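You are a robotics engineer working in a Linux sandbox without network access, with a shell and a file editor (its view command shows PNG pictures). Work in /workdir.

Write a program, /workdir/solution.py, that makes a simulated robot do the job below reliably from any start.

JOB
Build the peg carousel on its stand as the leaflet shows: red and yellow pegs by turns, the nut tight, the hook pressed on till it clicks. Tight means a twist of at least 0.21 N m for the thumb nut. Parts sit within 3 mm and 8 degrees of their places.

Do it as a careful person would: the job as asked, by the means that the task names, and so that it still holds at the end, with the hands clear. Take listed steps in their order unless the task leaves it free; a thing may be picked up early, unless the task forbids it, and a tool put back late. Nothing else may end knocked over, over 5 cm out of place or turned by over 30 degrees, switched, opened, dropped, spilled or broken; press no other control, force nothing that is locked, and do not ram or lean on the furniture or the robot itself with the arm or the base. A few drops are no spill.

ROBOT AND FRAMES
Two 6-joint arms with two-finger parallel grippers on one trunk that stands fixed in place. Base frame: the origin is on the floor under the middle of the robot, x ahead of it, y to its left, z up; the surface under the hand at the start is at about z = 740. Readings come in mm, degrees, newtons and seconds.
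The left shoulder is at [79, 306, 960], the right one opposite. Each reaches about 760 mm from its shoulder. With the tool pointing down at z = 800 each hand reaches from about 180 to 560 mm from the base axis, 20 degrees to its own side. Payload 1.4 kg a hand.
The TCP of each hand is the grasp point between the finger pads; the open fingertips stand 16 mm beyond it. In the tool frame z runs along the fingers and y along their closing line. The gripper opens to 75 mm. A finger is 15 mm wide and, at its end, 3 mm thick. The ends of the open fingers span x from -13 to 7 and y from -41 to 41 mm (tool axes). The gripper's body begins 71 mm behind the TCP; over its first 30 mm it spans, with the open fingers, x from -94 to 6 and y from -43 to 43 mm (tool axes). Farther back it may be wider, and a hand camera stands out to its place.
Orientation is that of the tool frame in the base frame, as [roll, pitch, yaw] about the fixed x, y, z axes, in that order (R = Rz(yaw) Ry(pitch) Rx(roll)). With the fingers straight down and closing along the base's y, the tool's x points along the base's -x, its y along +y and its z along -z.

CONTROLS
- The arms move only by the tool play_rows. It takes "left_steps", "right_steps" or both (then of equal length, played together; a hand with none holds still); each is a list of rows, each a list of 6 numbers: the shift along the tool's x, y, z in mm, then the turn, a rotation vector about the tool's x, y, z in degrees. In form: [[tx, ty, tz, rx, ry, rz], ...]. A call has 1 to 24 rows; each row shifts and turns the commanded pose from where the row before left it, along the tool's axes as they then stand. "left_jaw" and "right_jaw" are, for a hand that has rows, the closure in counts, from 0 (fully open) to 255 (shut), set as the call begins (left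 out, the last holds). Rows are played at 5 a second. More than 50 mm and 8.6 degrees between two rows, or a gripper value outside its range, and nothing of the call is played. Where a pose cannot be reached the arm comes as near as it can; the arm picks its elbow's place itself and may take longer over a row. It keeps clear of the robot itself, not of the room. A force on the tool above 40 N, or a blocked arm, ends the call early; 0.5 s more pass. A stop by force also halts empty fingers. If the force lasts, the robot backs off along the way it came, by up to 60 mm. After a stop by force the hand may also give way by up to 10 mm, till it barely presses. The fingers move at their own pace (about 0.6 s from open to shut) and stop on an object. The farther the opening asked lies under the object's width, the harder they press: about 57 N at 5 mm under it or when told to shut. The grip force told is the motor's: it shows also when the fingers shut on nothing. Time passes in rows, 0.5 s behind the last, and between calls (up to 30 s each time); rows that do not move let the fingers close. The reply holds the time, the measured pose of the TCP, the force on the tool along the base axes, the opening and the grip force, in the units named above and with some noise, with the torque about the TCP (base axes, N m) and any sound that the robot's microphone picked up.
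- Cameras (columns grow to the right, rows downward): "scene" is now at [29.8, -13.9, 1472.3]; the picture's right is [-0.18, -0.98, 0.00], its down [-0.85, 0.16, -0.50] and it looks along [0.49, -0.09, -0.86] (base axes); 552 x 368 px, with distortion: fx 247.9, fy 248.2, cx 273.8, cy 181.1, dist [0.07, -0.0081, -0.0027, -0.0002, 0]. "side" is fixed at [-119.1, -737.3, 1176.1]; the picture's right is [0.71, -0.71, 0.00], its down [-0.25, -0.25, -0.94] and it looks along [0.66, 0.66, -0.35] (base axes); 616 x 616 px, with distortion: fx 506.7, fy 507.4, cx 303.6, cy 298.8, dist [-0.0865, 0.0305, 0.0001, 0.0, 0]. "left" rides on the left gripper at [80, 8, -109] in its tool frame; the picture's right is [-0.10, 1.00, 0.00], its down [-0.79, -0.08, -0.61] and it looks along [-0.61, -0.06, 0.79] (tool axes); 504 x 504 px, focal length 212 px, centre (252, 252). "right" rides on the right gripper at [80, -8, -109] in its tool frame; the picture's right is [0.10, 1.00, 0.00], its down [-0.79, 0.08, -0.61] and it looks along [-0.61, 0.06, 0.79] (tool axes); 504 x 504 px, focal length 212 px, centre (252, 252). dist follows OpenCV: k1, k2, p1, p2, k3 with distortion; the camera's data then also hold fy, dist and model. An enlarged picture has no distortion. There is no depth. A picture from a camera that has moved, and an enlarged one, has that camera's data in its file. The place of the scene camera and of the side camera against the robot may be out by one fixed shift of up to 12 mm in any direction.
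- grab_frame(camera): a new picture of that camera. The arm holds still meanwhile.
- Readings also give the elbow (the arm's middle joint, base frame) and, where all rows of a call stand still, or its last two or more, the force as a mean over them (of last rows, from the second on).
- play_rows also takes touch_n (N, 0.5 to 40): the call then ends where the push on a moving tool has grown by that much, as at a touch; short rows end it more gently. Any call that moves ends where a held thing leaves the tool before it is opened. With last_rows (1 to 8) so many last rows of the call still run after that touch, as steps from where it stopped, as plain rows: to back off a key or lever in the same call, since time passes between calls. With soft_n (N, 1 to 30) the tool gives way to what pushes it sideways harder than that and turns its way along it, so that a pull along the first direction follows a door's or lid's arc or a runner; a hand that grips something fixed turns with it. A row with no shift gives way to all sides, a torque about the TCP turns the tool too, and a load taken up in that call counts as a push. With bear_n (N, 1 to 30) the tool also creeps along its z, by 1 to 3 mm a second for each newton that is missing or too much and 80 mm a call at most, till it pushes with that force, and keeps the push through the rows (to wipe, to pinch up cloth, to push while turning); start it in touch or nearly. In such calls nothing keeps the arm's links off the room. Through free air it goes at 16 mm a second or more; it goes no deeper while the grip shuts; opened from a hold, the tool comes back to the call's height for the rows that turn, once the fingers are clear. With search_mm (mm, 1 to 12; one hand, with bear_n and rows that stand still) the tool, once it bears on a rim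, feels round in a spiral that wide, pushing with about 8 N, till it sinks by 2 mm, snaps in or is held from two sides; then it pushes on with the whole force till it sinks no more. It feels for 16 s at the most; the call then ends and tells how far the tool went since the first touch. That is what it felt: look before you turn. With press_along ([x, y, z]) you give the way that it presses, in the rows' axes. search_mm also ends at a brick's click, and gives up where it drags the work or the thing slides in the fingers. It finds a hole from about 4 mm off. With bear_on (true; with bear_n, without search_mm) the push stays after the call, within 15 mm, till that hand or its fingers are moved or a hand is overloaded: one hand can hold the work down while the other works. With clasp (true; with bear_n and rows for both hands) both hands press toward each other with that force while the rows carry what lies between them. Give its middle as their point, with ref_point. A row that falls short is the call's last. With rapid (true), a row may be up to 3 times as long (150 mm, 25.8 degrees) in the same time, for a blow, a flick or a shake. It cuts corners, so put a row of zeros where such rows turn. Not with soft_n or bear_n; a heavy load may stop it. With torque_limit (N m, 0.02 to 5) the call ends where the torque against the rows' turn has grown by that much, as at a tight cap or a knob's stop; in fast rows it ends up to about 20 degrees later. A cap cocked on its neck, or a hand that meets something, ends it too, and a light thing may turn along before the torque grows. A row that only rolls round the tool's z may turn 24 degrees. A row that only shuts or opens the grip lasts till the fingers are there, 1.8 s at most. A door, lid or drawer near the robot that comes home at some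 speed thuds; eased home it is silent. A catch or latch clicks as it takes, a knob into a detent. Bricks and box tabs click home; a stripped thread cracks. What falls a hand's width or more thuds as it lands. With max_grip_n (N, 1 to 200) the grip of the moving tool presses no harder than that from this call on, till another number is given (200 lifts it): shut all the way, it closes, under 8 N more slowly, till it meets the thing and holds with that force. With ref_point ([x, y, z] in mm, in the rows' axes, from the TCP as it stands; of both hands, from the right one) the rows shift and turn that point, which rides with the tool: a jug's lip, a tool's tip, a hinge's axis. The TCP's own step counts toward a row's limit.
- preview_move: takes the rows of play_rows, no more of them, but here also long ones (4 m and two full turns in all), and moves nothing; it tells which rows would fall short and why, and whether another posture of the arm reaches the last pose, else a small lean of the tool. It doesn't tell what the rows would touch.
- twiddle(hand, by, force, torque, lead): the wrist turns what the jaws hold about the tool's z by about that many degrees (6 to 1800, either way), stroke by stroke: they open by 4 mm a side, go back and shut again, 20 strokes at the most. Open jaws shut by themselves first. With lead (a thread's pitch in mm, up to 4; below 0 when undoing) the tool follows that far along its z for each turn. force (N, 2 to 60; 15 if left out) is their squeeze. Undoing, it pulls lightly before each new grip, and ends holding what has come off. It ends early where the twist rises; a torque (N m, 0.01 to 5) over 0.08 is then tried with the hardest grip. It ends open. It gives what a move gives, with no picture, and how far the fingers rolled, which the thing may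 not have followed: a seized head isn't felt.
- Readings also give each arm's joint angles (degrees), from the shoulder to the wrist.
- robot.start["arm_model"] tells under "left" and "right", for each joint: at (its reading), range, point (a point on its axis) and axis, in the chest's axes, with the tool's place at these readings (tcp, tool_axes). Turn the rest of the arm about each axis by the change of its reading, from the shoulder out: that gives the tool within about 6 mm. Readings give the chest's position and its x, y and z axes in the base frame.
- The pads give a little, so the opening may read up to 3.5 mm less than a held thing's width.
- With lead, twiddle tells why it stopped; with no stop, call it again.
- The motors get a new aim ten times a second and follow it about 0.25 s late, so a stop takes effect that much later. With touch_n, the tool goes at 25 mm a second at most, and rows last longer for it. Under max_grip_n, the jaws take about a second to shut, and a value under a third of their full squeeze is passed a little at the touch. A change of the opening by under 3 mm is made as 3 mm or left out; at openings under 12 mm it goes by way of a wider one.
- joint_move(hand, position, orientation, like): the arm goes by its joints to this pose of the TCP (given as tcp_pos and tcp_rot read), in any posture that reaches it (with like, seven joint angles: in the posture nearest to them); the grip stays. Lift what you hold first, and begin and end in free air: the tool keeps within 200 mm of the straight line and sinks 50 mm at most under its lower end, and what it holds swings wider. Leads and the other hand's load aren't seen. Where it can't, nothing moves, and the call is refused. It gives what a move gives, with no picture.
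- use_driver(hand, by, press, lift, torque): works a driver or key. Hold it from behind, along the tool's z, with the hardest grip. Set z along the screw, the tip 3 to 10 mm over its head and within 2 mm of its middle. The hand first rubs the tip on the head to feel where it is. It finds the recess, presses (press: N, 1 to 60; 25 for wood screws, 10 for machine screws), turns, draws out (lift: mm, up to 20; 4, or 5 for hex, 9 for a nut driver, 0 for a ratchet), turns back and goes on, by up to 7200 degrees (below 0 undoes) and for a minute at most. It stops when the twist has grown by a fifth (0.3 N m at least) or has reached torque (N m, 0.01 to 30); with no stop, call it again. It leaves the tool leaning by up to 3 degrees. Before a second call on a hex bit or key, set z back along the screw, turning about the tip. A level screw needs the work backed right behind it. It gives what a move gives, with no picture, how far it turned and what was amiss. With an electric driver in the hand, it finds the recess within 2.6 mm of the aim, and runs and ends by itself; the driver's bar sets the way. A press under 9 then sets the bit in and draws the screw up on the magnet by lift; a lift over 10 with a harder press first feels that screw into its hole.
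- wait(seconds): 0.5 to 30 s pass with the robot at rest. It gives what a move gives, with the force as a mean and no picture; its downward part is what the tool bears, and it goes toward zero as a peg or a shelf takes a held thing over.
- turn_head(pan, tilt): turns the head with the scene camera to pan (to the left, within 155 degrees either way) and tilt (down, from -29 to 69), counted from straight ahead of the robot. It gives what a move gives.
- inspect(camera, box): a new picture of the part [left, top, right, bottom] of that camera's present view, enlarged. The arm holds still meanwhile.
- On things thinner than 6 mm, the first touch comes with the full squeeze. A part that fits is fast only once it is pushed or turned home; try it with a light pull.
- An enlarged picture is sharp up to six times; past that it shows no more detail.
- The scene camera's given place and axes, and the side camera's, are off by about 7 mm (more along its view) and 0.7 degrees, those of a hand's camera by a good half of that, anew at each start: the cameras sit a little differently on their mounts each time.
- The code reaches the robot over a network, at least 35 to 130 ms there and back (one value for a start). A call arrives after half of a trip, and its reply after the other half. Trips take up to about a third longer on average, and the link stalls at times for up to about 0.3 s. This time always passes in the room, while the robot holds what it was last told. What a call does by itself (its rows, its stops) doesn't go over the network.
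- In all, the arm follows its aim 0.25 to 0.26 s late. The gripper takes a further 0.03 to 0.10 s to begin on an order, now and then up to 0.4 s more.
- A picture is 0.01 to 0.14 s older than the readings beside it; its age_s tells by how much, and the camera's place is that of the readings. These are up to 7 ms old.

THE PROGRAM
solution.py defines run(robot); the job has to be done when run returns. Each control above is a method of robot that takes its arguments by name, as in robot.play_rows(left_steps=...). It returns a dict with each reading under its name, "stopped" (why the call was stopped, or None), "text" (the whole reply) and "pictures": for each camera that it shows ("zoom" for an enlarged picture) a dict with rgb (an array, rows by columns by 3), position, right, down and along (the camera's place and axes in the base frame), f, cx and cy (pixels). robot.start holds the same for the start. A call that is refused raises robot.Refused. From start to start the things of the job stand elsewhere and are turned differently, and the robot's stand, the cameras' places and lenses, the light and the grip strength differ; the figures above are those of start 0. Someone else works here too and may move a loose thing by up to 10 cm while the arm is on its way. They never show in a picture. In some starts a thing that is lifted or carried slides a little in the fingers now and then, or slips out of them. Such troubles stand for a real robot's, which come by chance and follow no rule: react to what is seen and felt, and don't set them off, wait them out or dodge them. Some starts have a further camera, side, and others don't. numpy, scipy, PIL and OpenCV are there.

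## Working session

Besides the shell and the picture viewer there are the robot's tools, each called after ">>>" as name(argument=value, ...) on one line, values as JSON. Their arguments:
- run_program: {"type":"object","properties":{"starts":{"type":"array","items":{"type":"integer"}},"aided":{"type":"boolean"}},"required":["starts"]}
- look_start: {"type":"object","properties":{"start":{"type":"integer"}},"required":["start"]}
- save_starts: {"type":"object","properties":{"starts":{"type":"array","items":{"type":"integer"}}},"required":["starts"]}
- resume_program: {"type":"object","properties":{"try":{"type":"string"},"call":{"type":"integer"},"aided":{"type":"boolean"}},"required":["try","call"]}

Start 0 reads:
time_s: 0.0
left_tcp_pos: [306.1, 390.2, 1016.8]
left_tcp_rot: [178.9, -0.4, -179.5]
left_contact_force: [0.4, 0.7, 0.0]
left_moment: [0.0, 0.0, 0.0]
left_width: 75.0
left_gripper_force: 0.0
left_joint angles: [-16.7, 7.5, 0.0, 88.3, 84.3, 91.1, -16.2]
left_elbow: [112.1, 316.1, 1222.1]
right_tcp_pos: [333.6, -282.3, 1015.7]
right_tcp_rot: [179.4, 0.4, -179.9]
right_contact_force: [-0.7, 0.0, -0.2]
right_moment: [0.03, -0.03, -0.02]
right_width: 75.0
right_gripper_force: 0.0
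right_joint angles: [2.9, 10.2, 0.0, 85.3, 84.1, 89.4, 2.8]
right_elbow: [126.1, -297.2, 1219.9]
chest position: [0.0, 0.1, 960.1]
chest axes: [[1.0, -0.0002, 0.0], [0.0002, 1.0, 0.0], [0.0, 0.0, 1.0]]
head pan, tilt: [-10.4, 59.8]
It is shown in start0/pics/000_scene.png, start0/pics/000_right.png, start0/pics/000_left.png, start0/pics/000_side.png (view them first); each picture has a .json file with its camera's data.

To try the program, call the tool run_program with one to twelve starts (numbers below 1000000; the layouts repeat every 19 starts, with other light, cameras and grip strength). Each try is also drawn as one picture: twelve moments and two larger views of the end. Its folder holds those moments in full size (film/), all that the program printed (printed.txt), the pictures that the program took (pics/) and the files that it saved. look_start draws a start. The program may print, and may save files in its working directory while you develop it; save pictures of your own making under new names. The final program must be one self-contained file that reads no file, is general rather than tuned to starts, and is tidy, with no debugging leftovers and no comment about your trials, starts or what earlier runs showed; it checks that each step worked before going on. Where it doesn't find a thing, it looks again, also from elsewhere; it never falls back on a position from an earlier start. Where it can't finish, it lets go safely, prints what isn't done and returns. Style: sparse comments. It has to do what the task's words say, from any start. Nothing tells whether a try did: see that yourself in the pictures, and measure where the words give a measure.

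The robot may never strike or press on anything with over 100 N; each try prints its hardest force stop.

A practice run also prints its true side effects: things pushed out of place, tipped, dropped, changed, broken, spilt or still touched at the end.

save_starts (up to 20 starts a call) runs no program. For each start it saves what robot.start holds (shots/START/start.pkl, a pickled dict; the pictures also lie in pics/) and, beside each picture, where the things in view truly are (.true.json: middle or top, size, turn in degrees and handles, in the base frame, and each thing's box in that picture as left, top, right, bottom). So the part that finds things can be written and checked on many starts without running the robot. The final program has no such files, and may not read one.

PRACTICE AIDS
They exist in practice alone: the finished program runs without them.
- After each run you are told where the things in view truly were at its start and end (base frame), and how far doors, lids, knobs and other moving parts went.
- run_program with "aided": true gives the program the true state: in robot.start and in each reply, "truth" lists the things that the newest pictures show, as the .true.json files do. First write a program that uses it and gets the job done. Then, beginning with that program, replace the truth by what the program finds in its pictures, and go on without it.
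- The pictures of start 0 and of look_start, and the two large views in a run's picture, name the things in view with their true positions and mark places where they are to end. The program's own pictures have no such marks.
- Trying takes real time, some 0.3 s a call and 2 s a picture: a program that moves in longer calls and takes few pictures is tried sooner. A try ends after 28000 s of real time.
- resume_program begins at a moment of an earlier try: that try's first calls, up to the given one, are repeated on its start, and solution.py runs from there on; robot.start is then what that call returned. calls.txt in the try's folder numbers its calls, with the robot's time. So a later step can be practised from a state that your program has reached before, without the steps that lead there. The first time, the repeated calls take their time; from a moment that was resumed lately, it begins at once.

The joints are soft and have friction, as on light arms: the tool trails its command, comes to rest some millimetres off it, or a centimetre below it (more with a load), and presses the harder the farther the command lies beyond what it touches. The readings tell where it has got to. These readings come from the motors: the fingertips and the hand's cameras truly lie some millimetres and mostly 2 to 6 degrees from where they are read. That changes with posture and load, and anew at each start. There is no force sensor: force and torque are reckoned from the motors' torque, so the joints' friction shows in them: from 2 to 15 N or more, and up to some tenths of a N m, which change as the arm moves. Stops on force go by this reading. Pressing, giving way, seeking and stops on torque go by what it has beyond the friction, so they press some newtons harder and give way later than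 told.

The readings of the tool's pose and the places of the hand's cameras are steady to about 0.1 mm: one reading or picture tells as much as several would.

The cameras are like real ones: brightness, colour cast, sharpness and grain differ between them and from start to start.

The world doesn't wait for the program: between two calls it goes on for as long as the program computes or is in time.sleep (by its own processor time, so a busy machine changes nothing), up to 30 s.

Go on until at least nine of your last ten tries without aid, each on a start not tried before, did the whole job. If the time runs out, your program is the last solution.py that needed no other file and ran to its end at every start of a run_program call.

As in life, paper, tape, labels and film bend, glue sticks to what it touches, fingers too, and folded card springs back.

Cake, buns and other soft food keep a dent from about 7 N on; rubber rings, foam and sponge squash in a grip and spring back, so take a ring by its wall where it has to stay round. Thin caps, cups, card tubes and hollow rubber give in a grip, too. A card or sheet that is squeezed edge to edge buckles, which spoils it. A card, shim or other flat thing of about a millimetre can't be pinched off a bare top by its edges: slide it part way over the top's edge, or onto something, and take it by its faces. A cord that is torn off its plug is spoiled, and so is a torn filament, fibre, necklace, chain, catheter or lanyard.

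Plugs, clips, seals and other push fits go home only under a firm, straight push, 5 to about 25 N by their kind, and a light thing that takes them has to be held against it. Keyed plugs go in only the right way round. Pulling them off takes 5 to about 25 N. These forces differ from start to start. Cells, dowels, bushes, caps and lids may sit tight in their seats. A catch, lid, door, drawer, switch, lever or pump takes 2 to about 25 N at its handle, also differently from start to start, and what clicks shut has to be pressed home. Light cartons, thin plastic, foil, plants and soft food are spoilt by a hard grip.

```bash
cd /workdir; ls -laR . | head -50; for f in start0/pics/*.json; do echo $f; cat $f; echo; done; nproc; free -g; python3 --version
```

```text
.:
total 16
drwxr-xr-x  4 agent agent 4096 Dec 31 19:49 .
drwxr-xr-x 22 root  root  4096 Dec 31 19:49 ..
drwxr-xr-x  2 agent agent 4096 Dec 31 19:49 pics
drwxr-xr-x  3 agent agent 4096 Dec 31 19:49 start0

./pics:
total 8
drwxr-xr-x 2 agent agent 4096 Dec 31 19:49 .
drwxr-xr-x 4 agent agent 4096 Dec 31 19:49 ..

./start0:
total 12
drwxr-xr-x 3 agent agent 4096 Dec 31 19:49 .
drwxr-xr-x 4 agent agent 4096 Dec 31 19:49 ..
drwxr-xr-x 2 agent agent 4096 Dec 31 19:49 pics

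./start0/pics:
total 1696
drwxr-xr-x 2 agent agent   4096 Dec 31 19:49 .
drwxr-xr-x 3 agent agent   4096 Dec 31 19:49 ..
-rw-r--r-- 1 agent agent    197 Jan  1  1970 000_left.json
-rw-r--r-- 1 agent agent 355022 Jan  1  1970 000_left.png
-rw-r--r-- 1 agent agent    196 Jan  1  1970 000_right.json
-rw-r--r-- 1 agent agent 401408 Jan  1  1970 000_right.png
-rw-r--r-- 1 agent agent    274 Jan  1  1970 000_scene.json
-rw-r--r-- 1 agent agent 298357 Jan  1  1970 000_scene.png
-rw-r--r-- 1 agent agent    272 Jan  1  1970 000_side.json
-rw-r--r-- 1 agent agent 651530 Jan  1  1970 000_side.png
start0/pics/000_left.json
{"position": [226.2, 395.0, 1126.8], "right": [0.0879, 0.9959, 0.0179], "down": [0.7916, -0.0807, 0.6057], "along": [0.6047, -0.0391, -0.7956], "f": 211.9, "cx": 252.0, "cy": 252.0, "age_s": 0.016}
start0/pics/000_right.json
{"position": [252.8, -292.6, 1124.0], "right": [-0.0991, 0.9951, 0.0102], "down": [0.7823, 0.0716, 0.6189], "along": [0.615, 0.0693, -0.7854], "f": 211.9, "cx": 252.0, "cy": 252.0, "age_s": 0.044}
start0/pics/000_scene.json
{"position": [29.8, -13.9, 1472.3], "right": [-0.1806, -0.9836, 0.0], "down": [-0.8503, 0.1561, -0.5026], "along": [0.4944, -0.0908, -0.8645], "f": 247.9, "cx": 273.8, "cy": 181.1, "fy": 248.2, "dist": [0.07, -0.0081, -0.0027, -0.0002, 0], "model": "radial", "age_s": 0.045}
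start0/pics/000_side.json
{"position": [-119.1, -737.3, 1176.1], "right": [0.7073, -0.7069, 0.0], "down": [-0.246, -0.2462, -0.9375], "along": [0.6627, 0.6631, -0.3481], "f": 506.7, "cx": 303.6, "cy": 298.8, "fy": 507.4, "dist": [-0.0865, 0.0305, 0.0001, 0.0, 0], "model": "radial", "age_s": 0.084}
2
               total        used        free      shared  buff/cache   available
Mem:               3           0           3           0           0           3
Swap:              0           0           0
Python 3.13.15
```

View /workdir/start0/pics/000_scene.png

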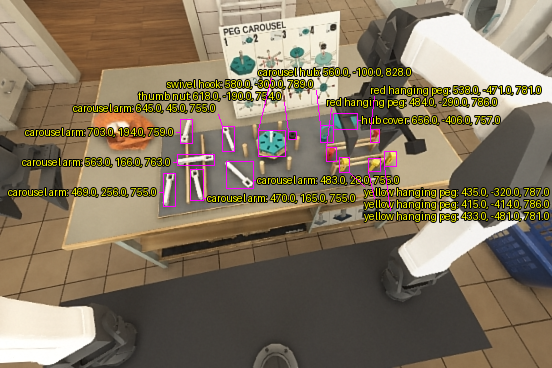

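View /workdir/start0/pics/000_right.png

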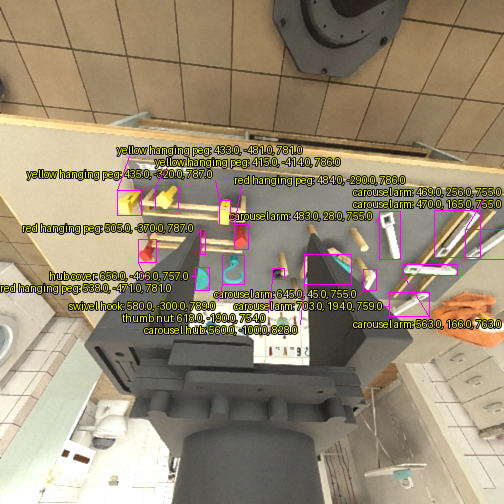

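View /workdir/start0/pics/000_left.png

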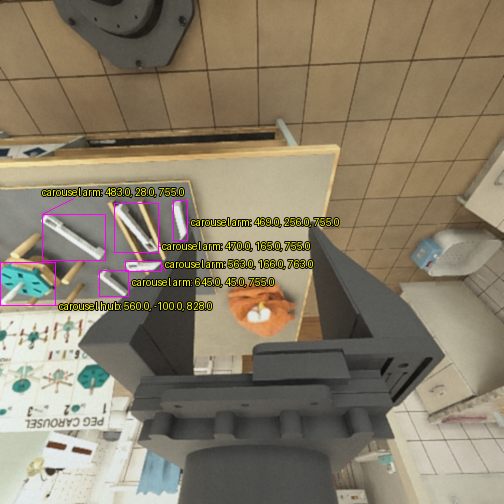

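View /workdir/start0/pics/000_side.png

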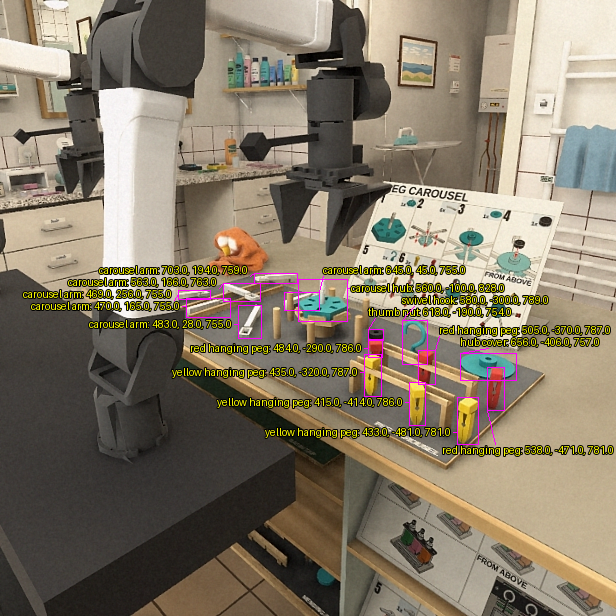

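>>> save_starts(starts=[0,1,2,3,4,5,6,7,8,9,10,11,12,13,14,15,16,17,18])

```text
shots/0: start.pkl, pics/000_scene.true.json, pics/000_right.true.json, pics/000_left.true.json, pics/000_side.true.json
shots/1: start.pkl, pics/000_scene.true.json, pics/000_right.true.json, pics/000_left.true.json, pics/000_side.true.json
shots/2: start.pkl, pics/000_scene.true.json, pics/000_right.true.json, pics/000_left.true.json, pics/000_side.true.json
shots/3: start.pkl, pics/000_scene.true.json, pics/000_right.true.json, pics/000_left.true.json, pics/000_side.true.json
shots/4: start.pkl, pics/000_scene.true.json, pics/000_right.true.json, pics/000_left.true.json, pics/000_side.true.json
shots/5: start.pkl, pics/000_scene.true.json, pics/000_right.true.json, pics/000_left.true.json, pics/000_side.true.json
shots/6: start.pkl, pics/000_scene.true.json, pics/000_right.true.json, pics/000_left.true.json, pics/000_side.true.json
shots/7: start.pkl, pics/000_scene.true.json, pics/000_right.true.json, pics/000_left.true.json, pics/000_side.true.json
shots/8: start.pkl, pics/000_scene.true.json, pics/000_right.true.json, pics/000_left.true.json, pics/000_side.true.json
shots/9: start.pkl, pics/000_scene.true.json, pics/000_right.true.json, pics/000_left.true.json, pics/000_side.true.json
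shots/10: start.pkl, pics/000_scene.true.json, pics/000_right.true.json, pics/000_left.true.json, pics/000_side.true.json
shots/11: start.pkl, pics/000_scene.true.json, pics/000_right.true.json, pics/000_left.true.json, pics/000_side.true.json
shots/12: start.pkl, pics/000_scene.true.json, pics/000_right.true.json, pics/000_left.true.json, pics/000_side.true.json
shots/13: start.pkl, pics/000_scene.true.json, pics/000_right.true.json, pics/000_left.true.json, pics/000_side.true.json
shots/14: start.pkl, pics/000_scene.true.json, pics/000_right.true.json, pics/000_left.true.json, pics/000_side.true.json
shots/15: start.pkl, pics/000_scene.true.json, pics/000_right.true.json, pics/000_left.true.json, pics/000_side.true.json
shots/16: start.pkl, pics/000_scene.true.json, pics/000_right.true.json, pics/000_left.true.json, pics/000_side.true.json
shots/17: start.pkl, pics/000_scene.true.json, pics/000_right.true.json, pics/000_left.true.json, pics/000_side.true.json
shots/18: start.pkl, pics/000_scene.true.json, pics/000_right.true.json, pics/000_left.true.json, pics/000_side.true.json
```

```bash
cd /workdir; cat > solution.py <<'E'
import numpy as np
from PIL import Image
def run(robot):
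    print({k:v for k,v in robot.start.items() if k not in('pictures',)})
    r=robot.inspect(camera='scene',box=[210,5,350,120]); print(r['text'])
    r=robot.inspect(camera='scene',box=[220,15,290,70])
    r=robot.inspect(camera='scene',box=[275,10,345,65])
    r=robot.inspect(camera='scene',box=[225,55,295,115])
    r=robot.inspect(camera='scene',box=[275,50,345,110])
    r=robot.inspect(camera='scene',box=[230,110,320,185])
    r=robot.inspect(camera='scene',box=[150,110,260,215])
    r=robot.inspect(camera='scene',box=[310,100,410,190])
    r=robot.inspect(camera='side',box=[345,175,570,350])
    r=robot.inspect(camera='side',box=[260,270,400,380])
    r=robot.inspect(camera='side',box=[350,310,530,460])
    r=robot.inspect(camera='side',box=[170,260,310,350])
    print({k:(v if k!='pictures' else {c:{a:(b if a!='rgb' else b.shape) for a,b in p.items()} for c,p in v.items()}) for k,v in r.items()})
E
```

```text
(no output)
```

>>> run_program(starts=[0], aided=true)

```text
start 0: the program ran to its end; ended at 1 s after 12 calls; force stops 0; side effects: none; picture: runs/002_start0/film.png
truly, at the start (base frame, mm): carousel arm middle [470.0, 165.0, 755.0], turned 10.0 degrees; carousel arm middle [483.0, 28.0, 755.0], turned -145.0 degrees; carousel arm middle [469.0, 256.0, 755.0], turned -5.0 degrees; carousel arm middle [563.0, 166.0, 763.0], turned -90.0 degrees; carousel arm middle [645.0, 45.0, 755.0], turned 10.0 degrees; carousel arm middle [703.0, 194.0, 759.0], turned 171.0 degrees; hub cover middle [656.0, -406.0, 757.0], turned 117.0 degrees; red hanging peg middle [484.0, -290.0, 786.0], turned 47.0 degrees; red hanging peg middle [505.0, -370.0, 787.0], turned -90.0 degrees; red hanging peg middle [538.0, -471.0, 781.0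], turned 113.0 degrees; yellow hanging peg middle [435.0, -320.0, 787.0], turned -90.0 degrees; yellow hanging peg middle [415.0, -414.0, 786.0], turned -43.0 degrees; yellow hanging peg middle [433.0, -481.0, 781.0], turned -95.0 degrees; thumb nut middle [618.0, -190.0, 754.0], turned 139.0 degrees; swivel hook middle [580.0, -300.0, 789.0], turned -90.0 degrees; carousel hub middle [560.0, -100.0, 828.0], turned -90.0 degrees
truly, at the end (base frame, mm): carousel arm middle [470.0, 165.0, 755.0], turned 10.0 degrees; carousel arm middle [483.0, 28.0, 755.0], turned -145.0 degrees; carousel arm middle [469.0, 256.0, 755.0], turned -5.0 degrees; carousel arm middle [563.0, 166.0, 763.0], turned -90.0 degrees; carousel arm middle [645.0, 45.0, 755.0], turned 10.0 degrees; carousel arm middle [703.0, 194.0, 759.0], turned 171.0 degrees; hub cover middle [656.0, -406.0, 757.0], turned 117.0 degrees; red hanging peg middle [484.0, -290.0, 786.0], turned 47.0 degrees; red hanging peg middle [505.0, -370.0, 787.0], turned -90.0 degrees; red hanging peg middle [538.0, -471.0, 781.0], turned 113.0 degrees; yellow hanging peg middle [435.0, -320.0, 787.0], turned -90.0 degrees; yellow hanging peg middle [415.0, -414.0, 786.0], turned -43.0 degrees; yellow hanging peg middle [433.0, -481.0, 781.0], turned -95.0 degrees; thumb nut middle [618.0, -190.0, 754.0], turned 139.0 degrees; swivel hook middle [580.0, -300.0, 789.0], turned -90.0 degrees; carousel hub middle [560.0, -100.0, 828.0], turned -90.0 degrees
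0], 'yaw': 10.0, 'tilt': 6, 'foot_top_z': [738.0, 773.0]}, {'name': 'carousel arm', 'centre': [483.0, 28.0, 755.0], 'size': [119.0, 22.0, 22.0], 'yaw': -145.0, 'tilt': 6, 'foot_top_z': [738.0, 773.0]}, {'name': 'carousel arm', 'centre': [469.0, 256.0, 755.0], 'size': [119.0, 22.0, 22.0], 'yaw': -5.0, 'tilt': 6, 'foot_top_z': [738.0, 773.0]}, {'name': 'carousel arm', 'centre': [563.0, 166.0, 763.0], 'size': [119.0, 22.0, 22.0], 'yaw': -90.0, 'tilt': 0, 'foot_top_z': [752.0, 774.0]}, {'name': 'carousel arm', 'centre': [645.0, 45.0, 755.0], 'size': [119.0, 22.0, 22.0], 'yaw': 10.0, 'tilt': 6, 'foot_top_z': [738.0, 773.0]}, {'name': 'carousel arm', 'centre': [703.0, 194.0, 759.0], 'size': [119.0, 22.0, 22.0], 'yaw': 171.0, 'tilt': 8, 'foot_top_z': [739.0, 779.0]}, {'name': 'hub cover', 'centre': [656.0, -406.0, 757.0], 'size': [92.0, 92.0, 16.0], 'yaw': 117.0, 'tilt': 0, 'foot_top_z': [749.0, 765.0]}, {'name': 'red hanging peg', 'centre': [484.0, -290.0, 786.0], 'size': [17.0, 21.0, 64.0], 'yaw': 47.0, 'tilt': 3, 'foot_top_z': [754.0, 819.0]}, {'name': 'red hanging peg', 'centre': [505.0, -370.0, 787.0], 'size': [17.0, 21.0, 64.0], 'yaw': -90.0, 'tilt': 0, 'foot_top_z': [755.0, 819.0]}, {'name': 'red hanging peg', 'centre': [538.0, -471.0, 781.0], 'size': [17.0, 21.0, 64.0], 'yaw': 113.0, 'tilt': 0, 'foot_top_z': [749.0, 813.0]}, {'name': 'yellow hanging peg', 'centre': [435.0, -320.0, 787.0], 'size': [17.0, 21.0, 64.0], 'yaw': -90.0, 'tilt': 0, 'foot_top_z': [755.0, 819.0]}, {'name': 'yellow hanging peg', 'centre': [415.0, -414.0, 786.0], 'size': [17.0, 21.0, 64.0], 'yaw': -43.0, 'tilt': 5, 'foot_top_z': [753.0, 819.0]}, {'name': 'yellow hanging peg', 'centre': [433.0, -481.0, 781.0], 'size': [17.0, 21.0, 64.0], 'yaw': -95.0, 'tilt': 0, 'foot_top_z': [749.0, 813.0]}, {'name':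 'thumb nut', 'centre': [618.0, -190.0, 754.0], 'size': [29.0, 29.0, 11.0], 'yaw': 139.0, 'tilt': 0, 'foot_top_z': [749.0, 760.0]}, {'name': 'swivel hook', 'centre': [580.0, -300.0, 789.0], 'size': [49.0, 20.0, 80.0], 'yaw': -90.0, 'tilt': 0, 'foot_top_z': [749.0, 829.0]}, {'name': 'carousel hub', 'centre': [560.0, -100.0, 828.0], 'size': [86.0, 99.0, 66.0], 'yaw': -90.0, 'tilt': 0, 'foot_top_z': [795.0, 861.0]}], 'pictures': {'zoom': {'position': array([-119.1, -737.3, 1176.1]), 'right': array([ 0.7073, -0.7069,  0.    ]), 'down': array([-0.246 , -0.2462, -0.9375]), 'along': array([ 0.6627,  0.6631, -0.3481]), 'f': 2214.6, 'cx': 587.8, 'cy': 280.6, 'age_s': 0.07, 'rgb': (616, 616, 3)}}}
```

```bash
cd /workdir; ls -R runs | head -80; cat runs/002_start0/printed.txt | cut -c1-6000; cat runs/002_start0/calls.txt; cat shots/0/pics/000_scene.true.json
```

```text
runs:
002_start0

runs/002_start0:
calls.txt
film
film.png
pics
printed.txt
solution.py

runs/002_start0/film:
00_0s.png
01_0s.png
02_0s.png
03_0s.png
04_0s.png
05_0s.png
06_1s.png
07_1s.png
08_1s.png
09_1s.png
10_1s.png
11_1s.png

runs/002_start0/pics:
000_left.json
000_left.png
000_right.json
000_right.png
000_scene.json
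000_scene.png
000_side.json
000_side.png
001_zoom.json
001_zoom.png
002_zoom.json
002_zoom.png
003_zoom.json
003_zoom.png
004_zoom.json
004_zoom.png
005_zoom.json
005_zoom.png
006_zoom.json
006_zoom.png
007_zoom.json
007_zoom.png
008_zoom.json
008_zoom.png
009_zoom.json
009_zoom.png
010_zoom.json
010_zoom.png
011_zoom.json
011_zoom.png
012_zoom.json
012_zoom.png
{'stopped': None, 'text': 'time_s: 0.0\nleft_tcp_pos: [306.1, 390.2, 1016.8]\nleft_tcp_rot: [178.9, -0.4, -179.5]\nleft_contact_force: [0.4, 0.7, 0.0]\nleft_moment: [0.0, 0.0, 0.0]\nleft_width: 75.0\nleft_gripper_force: 0.0\nleft_joint angles: [-16.7, 7.5, 0.0, 88.3, 84.3, 91.1, -16.2]\nleft_elbow: [112.1, 316.1, 1222.1]\nright_tcp_pos: [333.6, -282.3, 1015.7]\nright_tcp_rot: [179.4, 0.4, -179.9]\nright_contact_force: [-0.7, 0.0, -0.2]\nright_moment: [0.03, -0.03, -0.02]\nright_width: 75.0\nright_gripper_force: 0.0\nright_joint angles: [2.9, 10.2, 0.0, 85.3, 84.1, 89.4, 2.8]\nright_elbow: [126.1, -297.2, 1219.9]\nchest position: [0.0, 0.1, 960.1]\nchest axes: [[1.0, -0.0002, 0.0], [0.0002, 1.0, 0.0], [0.0, 0.0, 1.0]]\nhead pan, tilt: [-10.4, 59.8]', 'time_s': 0.0, 'left_tcp_pos': [306.1, 390.2, 1016.8], 'left_tcp_rot': [178.9, -0.4, -179.5], 'left_contact_force': [0.4, 0.7, 0.0], 'left_moment': [0.0, 0.0, 0.0], 'left_width': 75.0, 'left_gripper_force': 0.0, 'left_joint angles': [-16.7, 7.5, 0.0, 88.3, 84.3, 91.1, -16.2], 'left_elbow': [112.1, 316.1, 1222.1], 'right_tcp_pos': [333.6, -282.3, 1015.7], 'right_tcp_rot': [179.4, 0.4, -179.9], 'right_contact_force': [-0.7, 0.0, -0.2], 'right_moment': [0.03, -0.03, -0.02], 'right_width': 75.0, 'right_gripper_force': 0.0, 'right_joint angles': [2.9, 10.2, 0.0, 85.3, 84.1, 89.4, 2.8], 'right_elbow': [126.1, -297.2, 1219.9], 'chest position': [0.0, 0.1, 960.1], 'chest axes':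 [[1.0, -0.0002, 0.0], [0.0002, 1.0, 0.0], [0.0, 0.0, 1.0]], 'head pan, tilt': [-10.4, 59.8], 'truth': [{'name': 'carousel arm', 'centre': [470.0, 165.0, 755.0], 'size': [119.0, 22.0, 22.0], 'yaw': 10.0, 'tilt': 6, 'foot_top_z': [738.0, 773.0]}, {'name': 'carousel arm', 'centre': [483.0, 28.0, 755.0], 'size': [119.0, 22.0, 22.0], 'yaw': -145.0, 'tilt': 6, 'foot_top_z': [738.0, 773.0]}, {'name': 'carousel arm', 'centre': [469.0, 256.0, 755.0], 'size': [119.0, 22.0, 22.0], 'yaw': -5.0, 'tilt': 6, 'foot_top_z': [738.0, 773.0]}, {'name': 'carousel arm', 'centre': [563.0, 166.0, 763.0], 'size': [119.0, 22.0, 22.0], 'yaw': -90.0, 'tilt': 0, 'foot_top_z': [752.0, 774.0]}, {'name': 'carousel arm', 'centre': [645.0, 45.0, 755.0], 'size': [119.0, 22.0, 22.0], 'yaw': 10.0, 'tilt': 6, 'foot_top_z': [738.0, 773.0]}, {'name': 'carousel arm', 'centre': [703.0, 194.0, 759.0], 'size': [119.0, 22.0, 22.0], 'yaw': 171.0, 'tilt': 8, 'foot_top_z': [739.0, 779.0]}, {'name': 'hub cover', 'centre': [656.0, -406.0, 757.0], 'size': [92.0, 92.0, 16.0], 'yaw': 117.0, 'tilt': 0, 'foot_top_z': [749.0, 765.0]}, {'name': 'red hanging peg', 'centre': [484.0, -290.0, 786.0], 'size': [17.0, 21.0, 64.0], 'yaw': 47.0, 'tilt': 3, 'foot_top_z': [754.0, 819.0]}, {'name': 'red hanging peg', 'centre': [505.0, -370.0, 787.0], 'size': [17.0, 21.0, 64.0], 'yaw': -90.0, 'tilt': 0, 'foot_top_z': [755.0, 819.0]}, {'name': 'red hanging peg', 'centre': [538.0, -471.0, 781.0], 'size': [17.0, 21.0, 64.0], 'yaw': 113.0, 'tilt': 0, 'foot_top_z': [749.0, 813.0]}, {'name': 'yellow hanging peg', 'centre': [435.0, -320.0, 787.0], 'size': [17.0, 21.0, 64.0], 'yaw': -90.0, 'tilt': 0, 'foot_top_z': [755.0, 819.0]}, {'name': 'yellow hanging peg', 'centre': [415.0, -414.0, 786.0], 'size': [17.0, 21.0, 64.0], 'yaw': -43.0, 'tilt': 5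, 'foot_top_z': [753.0, 819.0]}, {'name': 'yellow hanging peg', 'centre': [433.0, -481.0, 781.0], 'size': [17.0, 21.0, 64.0], 'yaw': -95.0, 'tilt': 0, 'foot_top_z': [749.0, 813.0]}, {'name': 'thumb nut', 'centre': [618.0, -190.0, 754.0], 'size': [29.0, 29.0, 11.0], 'yaw': 139.0, 'tilt': 0, 'foot_top_z': [749.0, 760.0]}, {'name': 'swivel hook', 'centre': [580.0, -300.0, 789.0], 'size': [49.0, 20.0, 80.0], 'yaw': -90.0, 'tilt': 0, 'foot_top_z': [749.0, 829.0]}, {'name': 'carousel hub', 'centre': [560.0, -100.0, 828.0], 'size': [86.0, 99.0, 66.0], 'yaw': -90.0, 'tilt': 0, 'foot_top_z': [795.0, 861.0]}], 'arm_model': {'left': {'at': [-16.73, 7.51, 0.0, 88.3, 84.28, 91.13, -16.18], 'range': [[-148.0, 173.0], [-88.0, 118.0], [0.0, 0.0], [2.0, 175.0], [-88.0, 88.0], [2.0, 178.0], [-118.0, 118.0]], 'point': [[60.0, 300.0, -40.9], [79.2, 305.7, 0.0], [79.2, 305.7, 0.0], [112.2, 315.7, 261.7], [351.4, 387.6, 296.6], [389.2, 398.9, 222.6], [351.1, 388.2, 187.3]], 'axis': [[0.0, 0.0, -1.0], [-0.2878, 0.9577, 0.0], [0.0, 0.0, 0.0], [-0.2878, 0.9577, 0.0], [-0.2878, 0.9577, 0.0], [0.9577, 0.2878, -0.0015], [0.0071, -0.0184, 0.9998]], 'slides': [False, False, False, False, False, False, False], 'tcp': [306.1, 390.2, 56.7], 'tool_axes': [[-0.9999, -0.0096, 0.007], [-0.0095, 0.9998, 0.0185], [-0.0071, 0.0184, -0.9998]]}, 'right': {'at': [2.86, 10.17, 0.0, 85.31, 84.08, 89.39, 2.79], 'range': [[-148.0, 173.0], [-88.0, 118.0], [0.0, 0.0], [2.0, 175.0], [-88.0, 88.0], [2.0, 178.0], [-118.0, 118.0]], 'point': [[60.0, -300.0, -40.9], [80.0, -299.0, 0.0], [80.0, -299.0, 0.0], [126.5, -296.6, 259.9], [375.8, -284.2, 296.2], [415.8, -282.2, 222.5], [376.6, -283.8, 186.9]], 'axis': [[0.0, 0.0, 1.0], [-0.05, 0.9988, 0.0], [0.0, 0.0, 0.0], [-0.05, 0.9988, 0.0], [-0.05, 0.9988, 0.0], [-0.9987, -0.05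, -0.0076], [0.0071, 0.011, -0.9999]], 'slides': [False, False, False, False, False, False, False], 'tcp': [333.6, -282.4, 55.6], 'tool_axes': [[-1.0, -0.0013, -0.0071], [-0.0014, 0.9999, 0.011], [0.0071, 0.011, -0.9999]]}}}
3.40 times; it has an f, cx and cy of its own
{'stopped': None, 'text': '4.37 times; it has an f, cx and cy of its own', '4.37 times; it has an f, cx and cy of its own': '', 'truth': [{'name': 'carousel arm', 'centre': [470.0, 165.0, 755.0], 'size': [119.0, 22.0, 22.0], 'yaw': 10.0, 'tilt': 6, 'foot_top_z': [738.0, 773.0]}, {'name': 'carousel arm', 'centre': [483.0, 28.0, 755.0], 'size': [119.0, 22.0, 22.0], 'yaw': -145.0, 'tilt': 6, 'foot_top_z': [738.0, 773.0]}, {'name': 'carousel arm', 'centre': [469.0, 256.0, 755.0], 'size': [119.0, 22.0, 22.0], 'yaw': -5.0, 'tilt': 6, 'foot_top_z': [738.0, 773.0]}, {'name': 'carousel arm', 'centre': [563.0, 166.0, 763.0], 'size': [119.0, 22.0, 22.0], 'yaw': -90.0, 'tilt': 0, 'foot_top_z': [752.0, 774.0]}, {'name': 'carousel arm', 'centre': [645.0, 45.0, 755.0], 'size': [119.0, 22.0, 22.0], 'yaw': 10.0, 'tilt': 6, 'foot_top_z': [738.0, 773.0]}, {'name': 'carousel arm', 'centre': [703.0, 194.0, 759.0], 'size': [119.0, 22.0, 22.0], 'yaw': 171.0, 'tilt': 8, 'foot_top_z': [739.0, 779.0]}, {'name': 'hub cover', 'centre': [656.0, -406.0, 757.0], 'size': [92.0, 92.0, 16.0], 'yaw': 117.0, 'tilt': 0, 'foot_top_z': [749.0, 765.0]}, {'name': 'red hanging peg', 'centre': [484.0, -290.0, 786.0], 'size': [17.0, 21.0, 64.0], 'yaw': 47.0, 'tilt': 3, 'foot_top_z': [754.0, 819.0]}, {'name': 'red hanging peg', 'centre': [505.0, -370.0, 787.0], 'size': [17.0, 21.0, 64.0], 'yaw': -90.0, 'tilt': 0, 'foot_top_z': [755.0, 819.0]}, {'name': 'red hanging peg', 'centre': [538.0, -471.0, 781.0], 'size': [17.0, 21.0, 64.0], 'yaw': 113.0, 'tilt':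 0, 'foot_top_z': [749.0, 813.0]}, {'name': 'yellow hanging peg', 'centre': [435.0, -320.0, 787.0], 'size': [17.0, 21.0, 64.0], 'yaw': -90.0, 'tilt': 0, 'foot_top_z': [755.0, 819.0]}, {'name': 'yellow hanging peg', 'centre': [415.0, -414.0, 786.0], 'size': [17.0, 21.0, 64.0], 'yaw': -43.0, 'tilt': 5, 'foot_top_z': [753.0, 819.0]}, {'name': 'yellow hanging peg', 'centre': [433.0, -481.0, 781.0], 'size': [17.0, 21.0, 64.0], 'yaw': -95.0, 'tilt': 0, 'foot_top_z': [749.0, 813.0]}, {'name': 'thumb nut', 'centre': [618.0, -190.0, 754.0], 'size': [29.0, 29.0, 11.0], 'yaw': 139.0, 'tilt': 0, 'foot_top_z': [749.0, 760.0]}, {'name': 'swivel hook', 'centre': [580.0, -300.0, 789.0], 'size': [49.0, 20.0, 80.0], 'yaw': -90.0, 'tilt': 0, 'foot_top_z': [749.0, 829.0]}, {'name': 'carousel hub', 'centre': [560.0, -100.0, 828.0], 'size': [86.0, 99.0, 66.0], 'yaw': -90.0, 'tilt': 0, 'foot_top_z': [795.0, 861.0]}], 'pictures': {'zoom': {'position': array([-119.1, -737.3, 1176.1]), 'right': array([ 0.7073, -0.7069,  0.    ]), 'down': array([-0.246 , -0.2462, -0.9375]), 'along': array([ 0.6627,  0.6631, -0.3481]), 'f': 2214.6, 'cx': 587.8, 'cy': 280.6, 'age_s': 0.07, 'rgb': (616, 616, 3)}}}
1 0.1 s inspect
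2 0.1 s inspect
3 0.2 s inspect
4 0.2 s inspect
5 0.3 s inspect
6 0.3 s inspect
7 0.4 s inspect
8 0.4 s inspect
9 0.5 s inspect
10 0.5 s inspect
11 0.6 s inspect
12 0.7 s inspect
{"time_s": 0.0, "things": [{"name": "carousel arm", "centre": [470.0, 165.0, 755.0], "size": [119.0, 22.0, 22.0], "yaw": 10.0, "tilt": 6, "foot_top_z": [738.0, 773.0], "box": [190, 169, 203, 200]}, {"name": "carousel arm", "centre": [483.0, 28.0, 755.0], "size": [119.0, 22.0, 22.0], "yaw": -145.0, "tilt": 6, "foot_top_z": [738.0, 773.0], "box": [226, 161, 253, 188]}, {"name": "carousel arm", "centre": [469.0, 256.0, 755.0], "size": [119.0, 22.0, 22.0], "yaw": -5.0, "tilt": 6, "foot_top_z": [738.0, 773.0], "box": [163, 173, 175, 206]}, {"name": "carousel arm", "centre": [563.0, 166.0, 763.0], "size": [119.0, 22.0, 22.0], "yaw": -90.0, "tilt": 0, "foot_top_z": [752.0, 774.0], "box": [177, 154, 214, 165]}, {"name": "carousel arm", "centre": [645.0, 45.0, 755.0], "size": [119.0, 22.0, 22.0], "yaw": 10.0, "tilt": 6, "foot_top_z": [738.0, 773.0], "box": [222, 126, 234, 151]}, {"name": "carousel arm", "centre": [703.0, 194.0, 759.0], "size": [119.0, 22.0, 22.0], "yaw": 171.0, "tilt": 8, "foot_top_z": [739.0, 779.0], "box": [180, 119, 192, 143]}, {"name": "hub cover", "centre": [656.0, -406.0, 757.0], "size": [92.0, 92.0, 16.0], "yaw": 117.0, "tilt": 0, "foot_top_z": [749.0, 765.0], "box": [333, 113, 357, 129]}, {"name": "red hanging peg", "centre": [484.0, -290.0, 786.0], "size": [17.0, 21.0, 64.0], "yaw": 47.0, "tilt": 3, "foot_top_z": [754.0, 819.0], "box": [326, 147, 336, 161]}, {"name": "red hanging peg", "centre": [505.0, -370.0, 787.0], "size": [17.0, 21.0, 64.0], "yaw": -90.0, "tilt": 0, "foot_top_z": [755.0, 819.0]}, {"name": "red hanging peg", "centre": [538.0, -471.0, 781.0], "size": [17.0, 21.0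, 64.0], "yaw": 113.0, "tilt": 0, "foot_top_z": [749.0, 813.0], "box": [370, 129, 379, 142]}, {"name": "yellow hanging peg", "centre": [435.0, -320.0, 787.0], "size": [17.0, 21.0, 64.0], "yaw": -90.0, "tilt": 0, "foot_top_z": [755.0, 819.0], "box": [339, 157, 349, 172]}, {"name": "yellow hanging peg", "centre": [415.0, -414.0, 786.0], "size": [17.0, 21.0, 64.0], "yaw": -43.0, "tilt": 5, "foot_top_z": [753.0, 819.0], "box": [368, 158, 380, 171]}, {"name": "yellow hanging peg", "centre": [433.0, -481.0, 781.0], "size": [17.0, 21.0, 64.0], "yaw": -95.0, "tilt": 0, "foot_top_z": [749.0, 813.0], "box": [384, 151, 396, 166]}, {"name": "thumb nut", "centre": [618.0, -190.0, 754.0], "size": [29.0, 29.0, 11.0], "yaw": 139.0, "tilt": 0, "foot_top_z": [749.0, 760.0], "box": [288, 131, 296, 139]}, {"name": "swivel hook", "centre": [580.0, -300.0, 789.0], "size": [49.0, 20.0, 80.0], "yaw": -90.0, "tilt": 0, "foot_top_z": [749.0, 829.0], "box": [320, 125, 333, 142]}, {"name": "carousel hub", "centre": [560.0, -100.0, 828.0], "size": [86.0, 99.0, 66.0], "yaw": -90.0, "tilt": 0, "foot_top_z": [795.0, 861.0], "box": [258, 130, 285, 156]}]}
```

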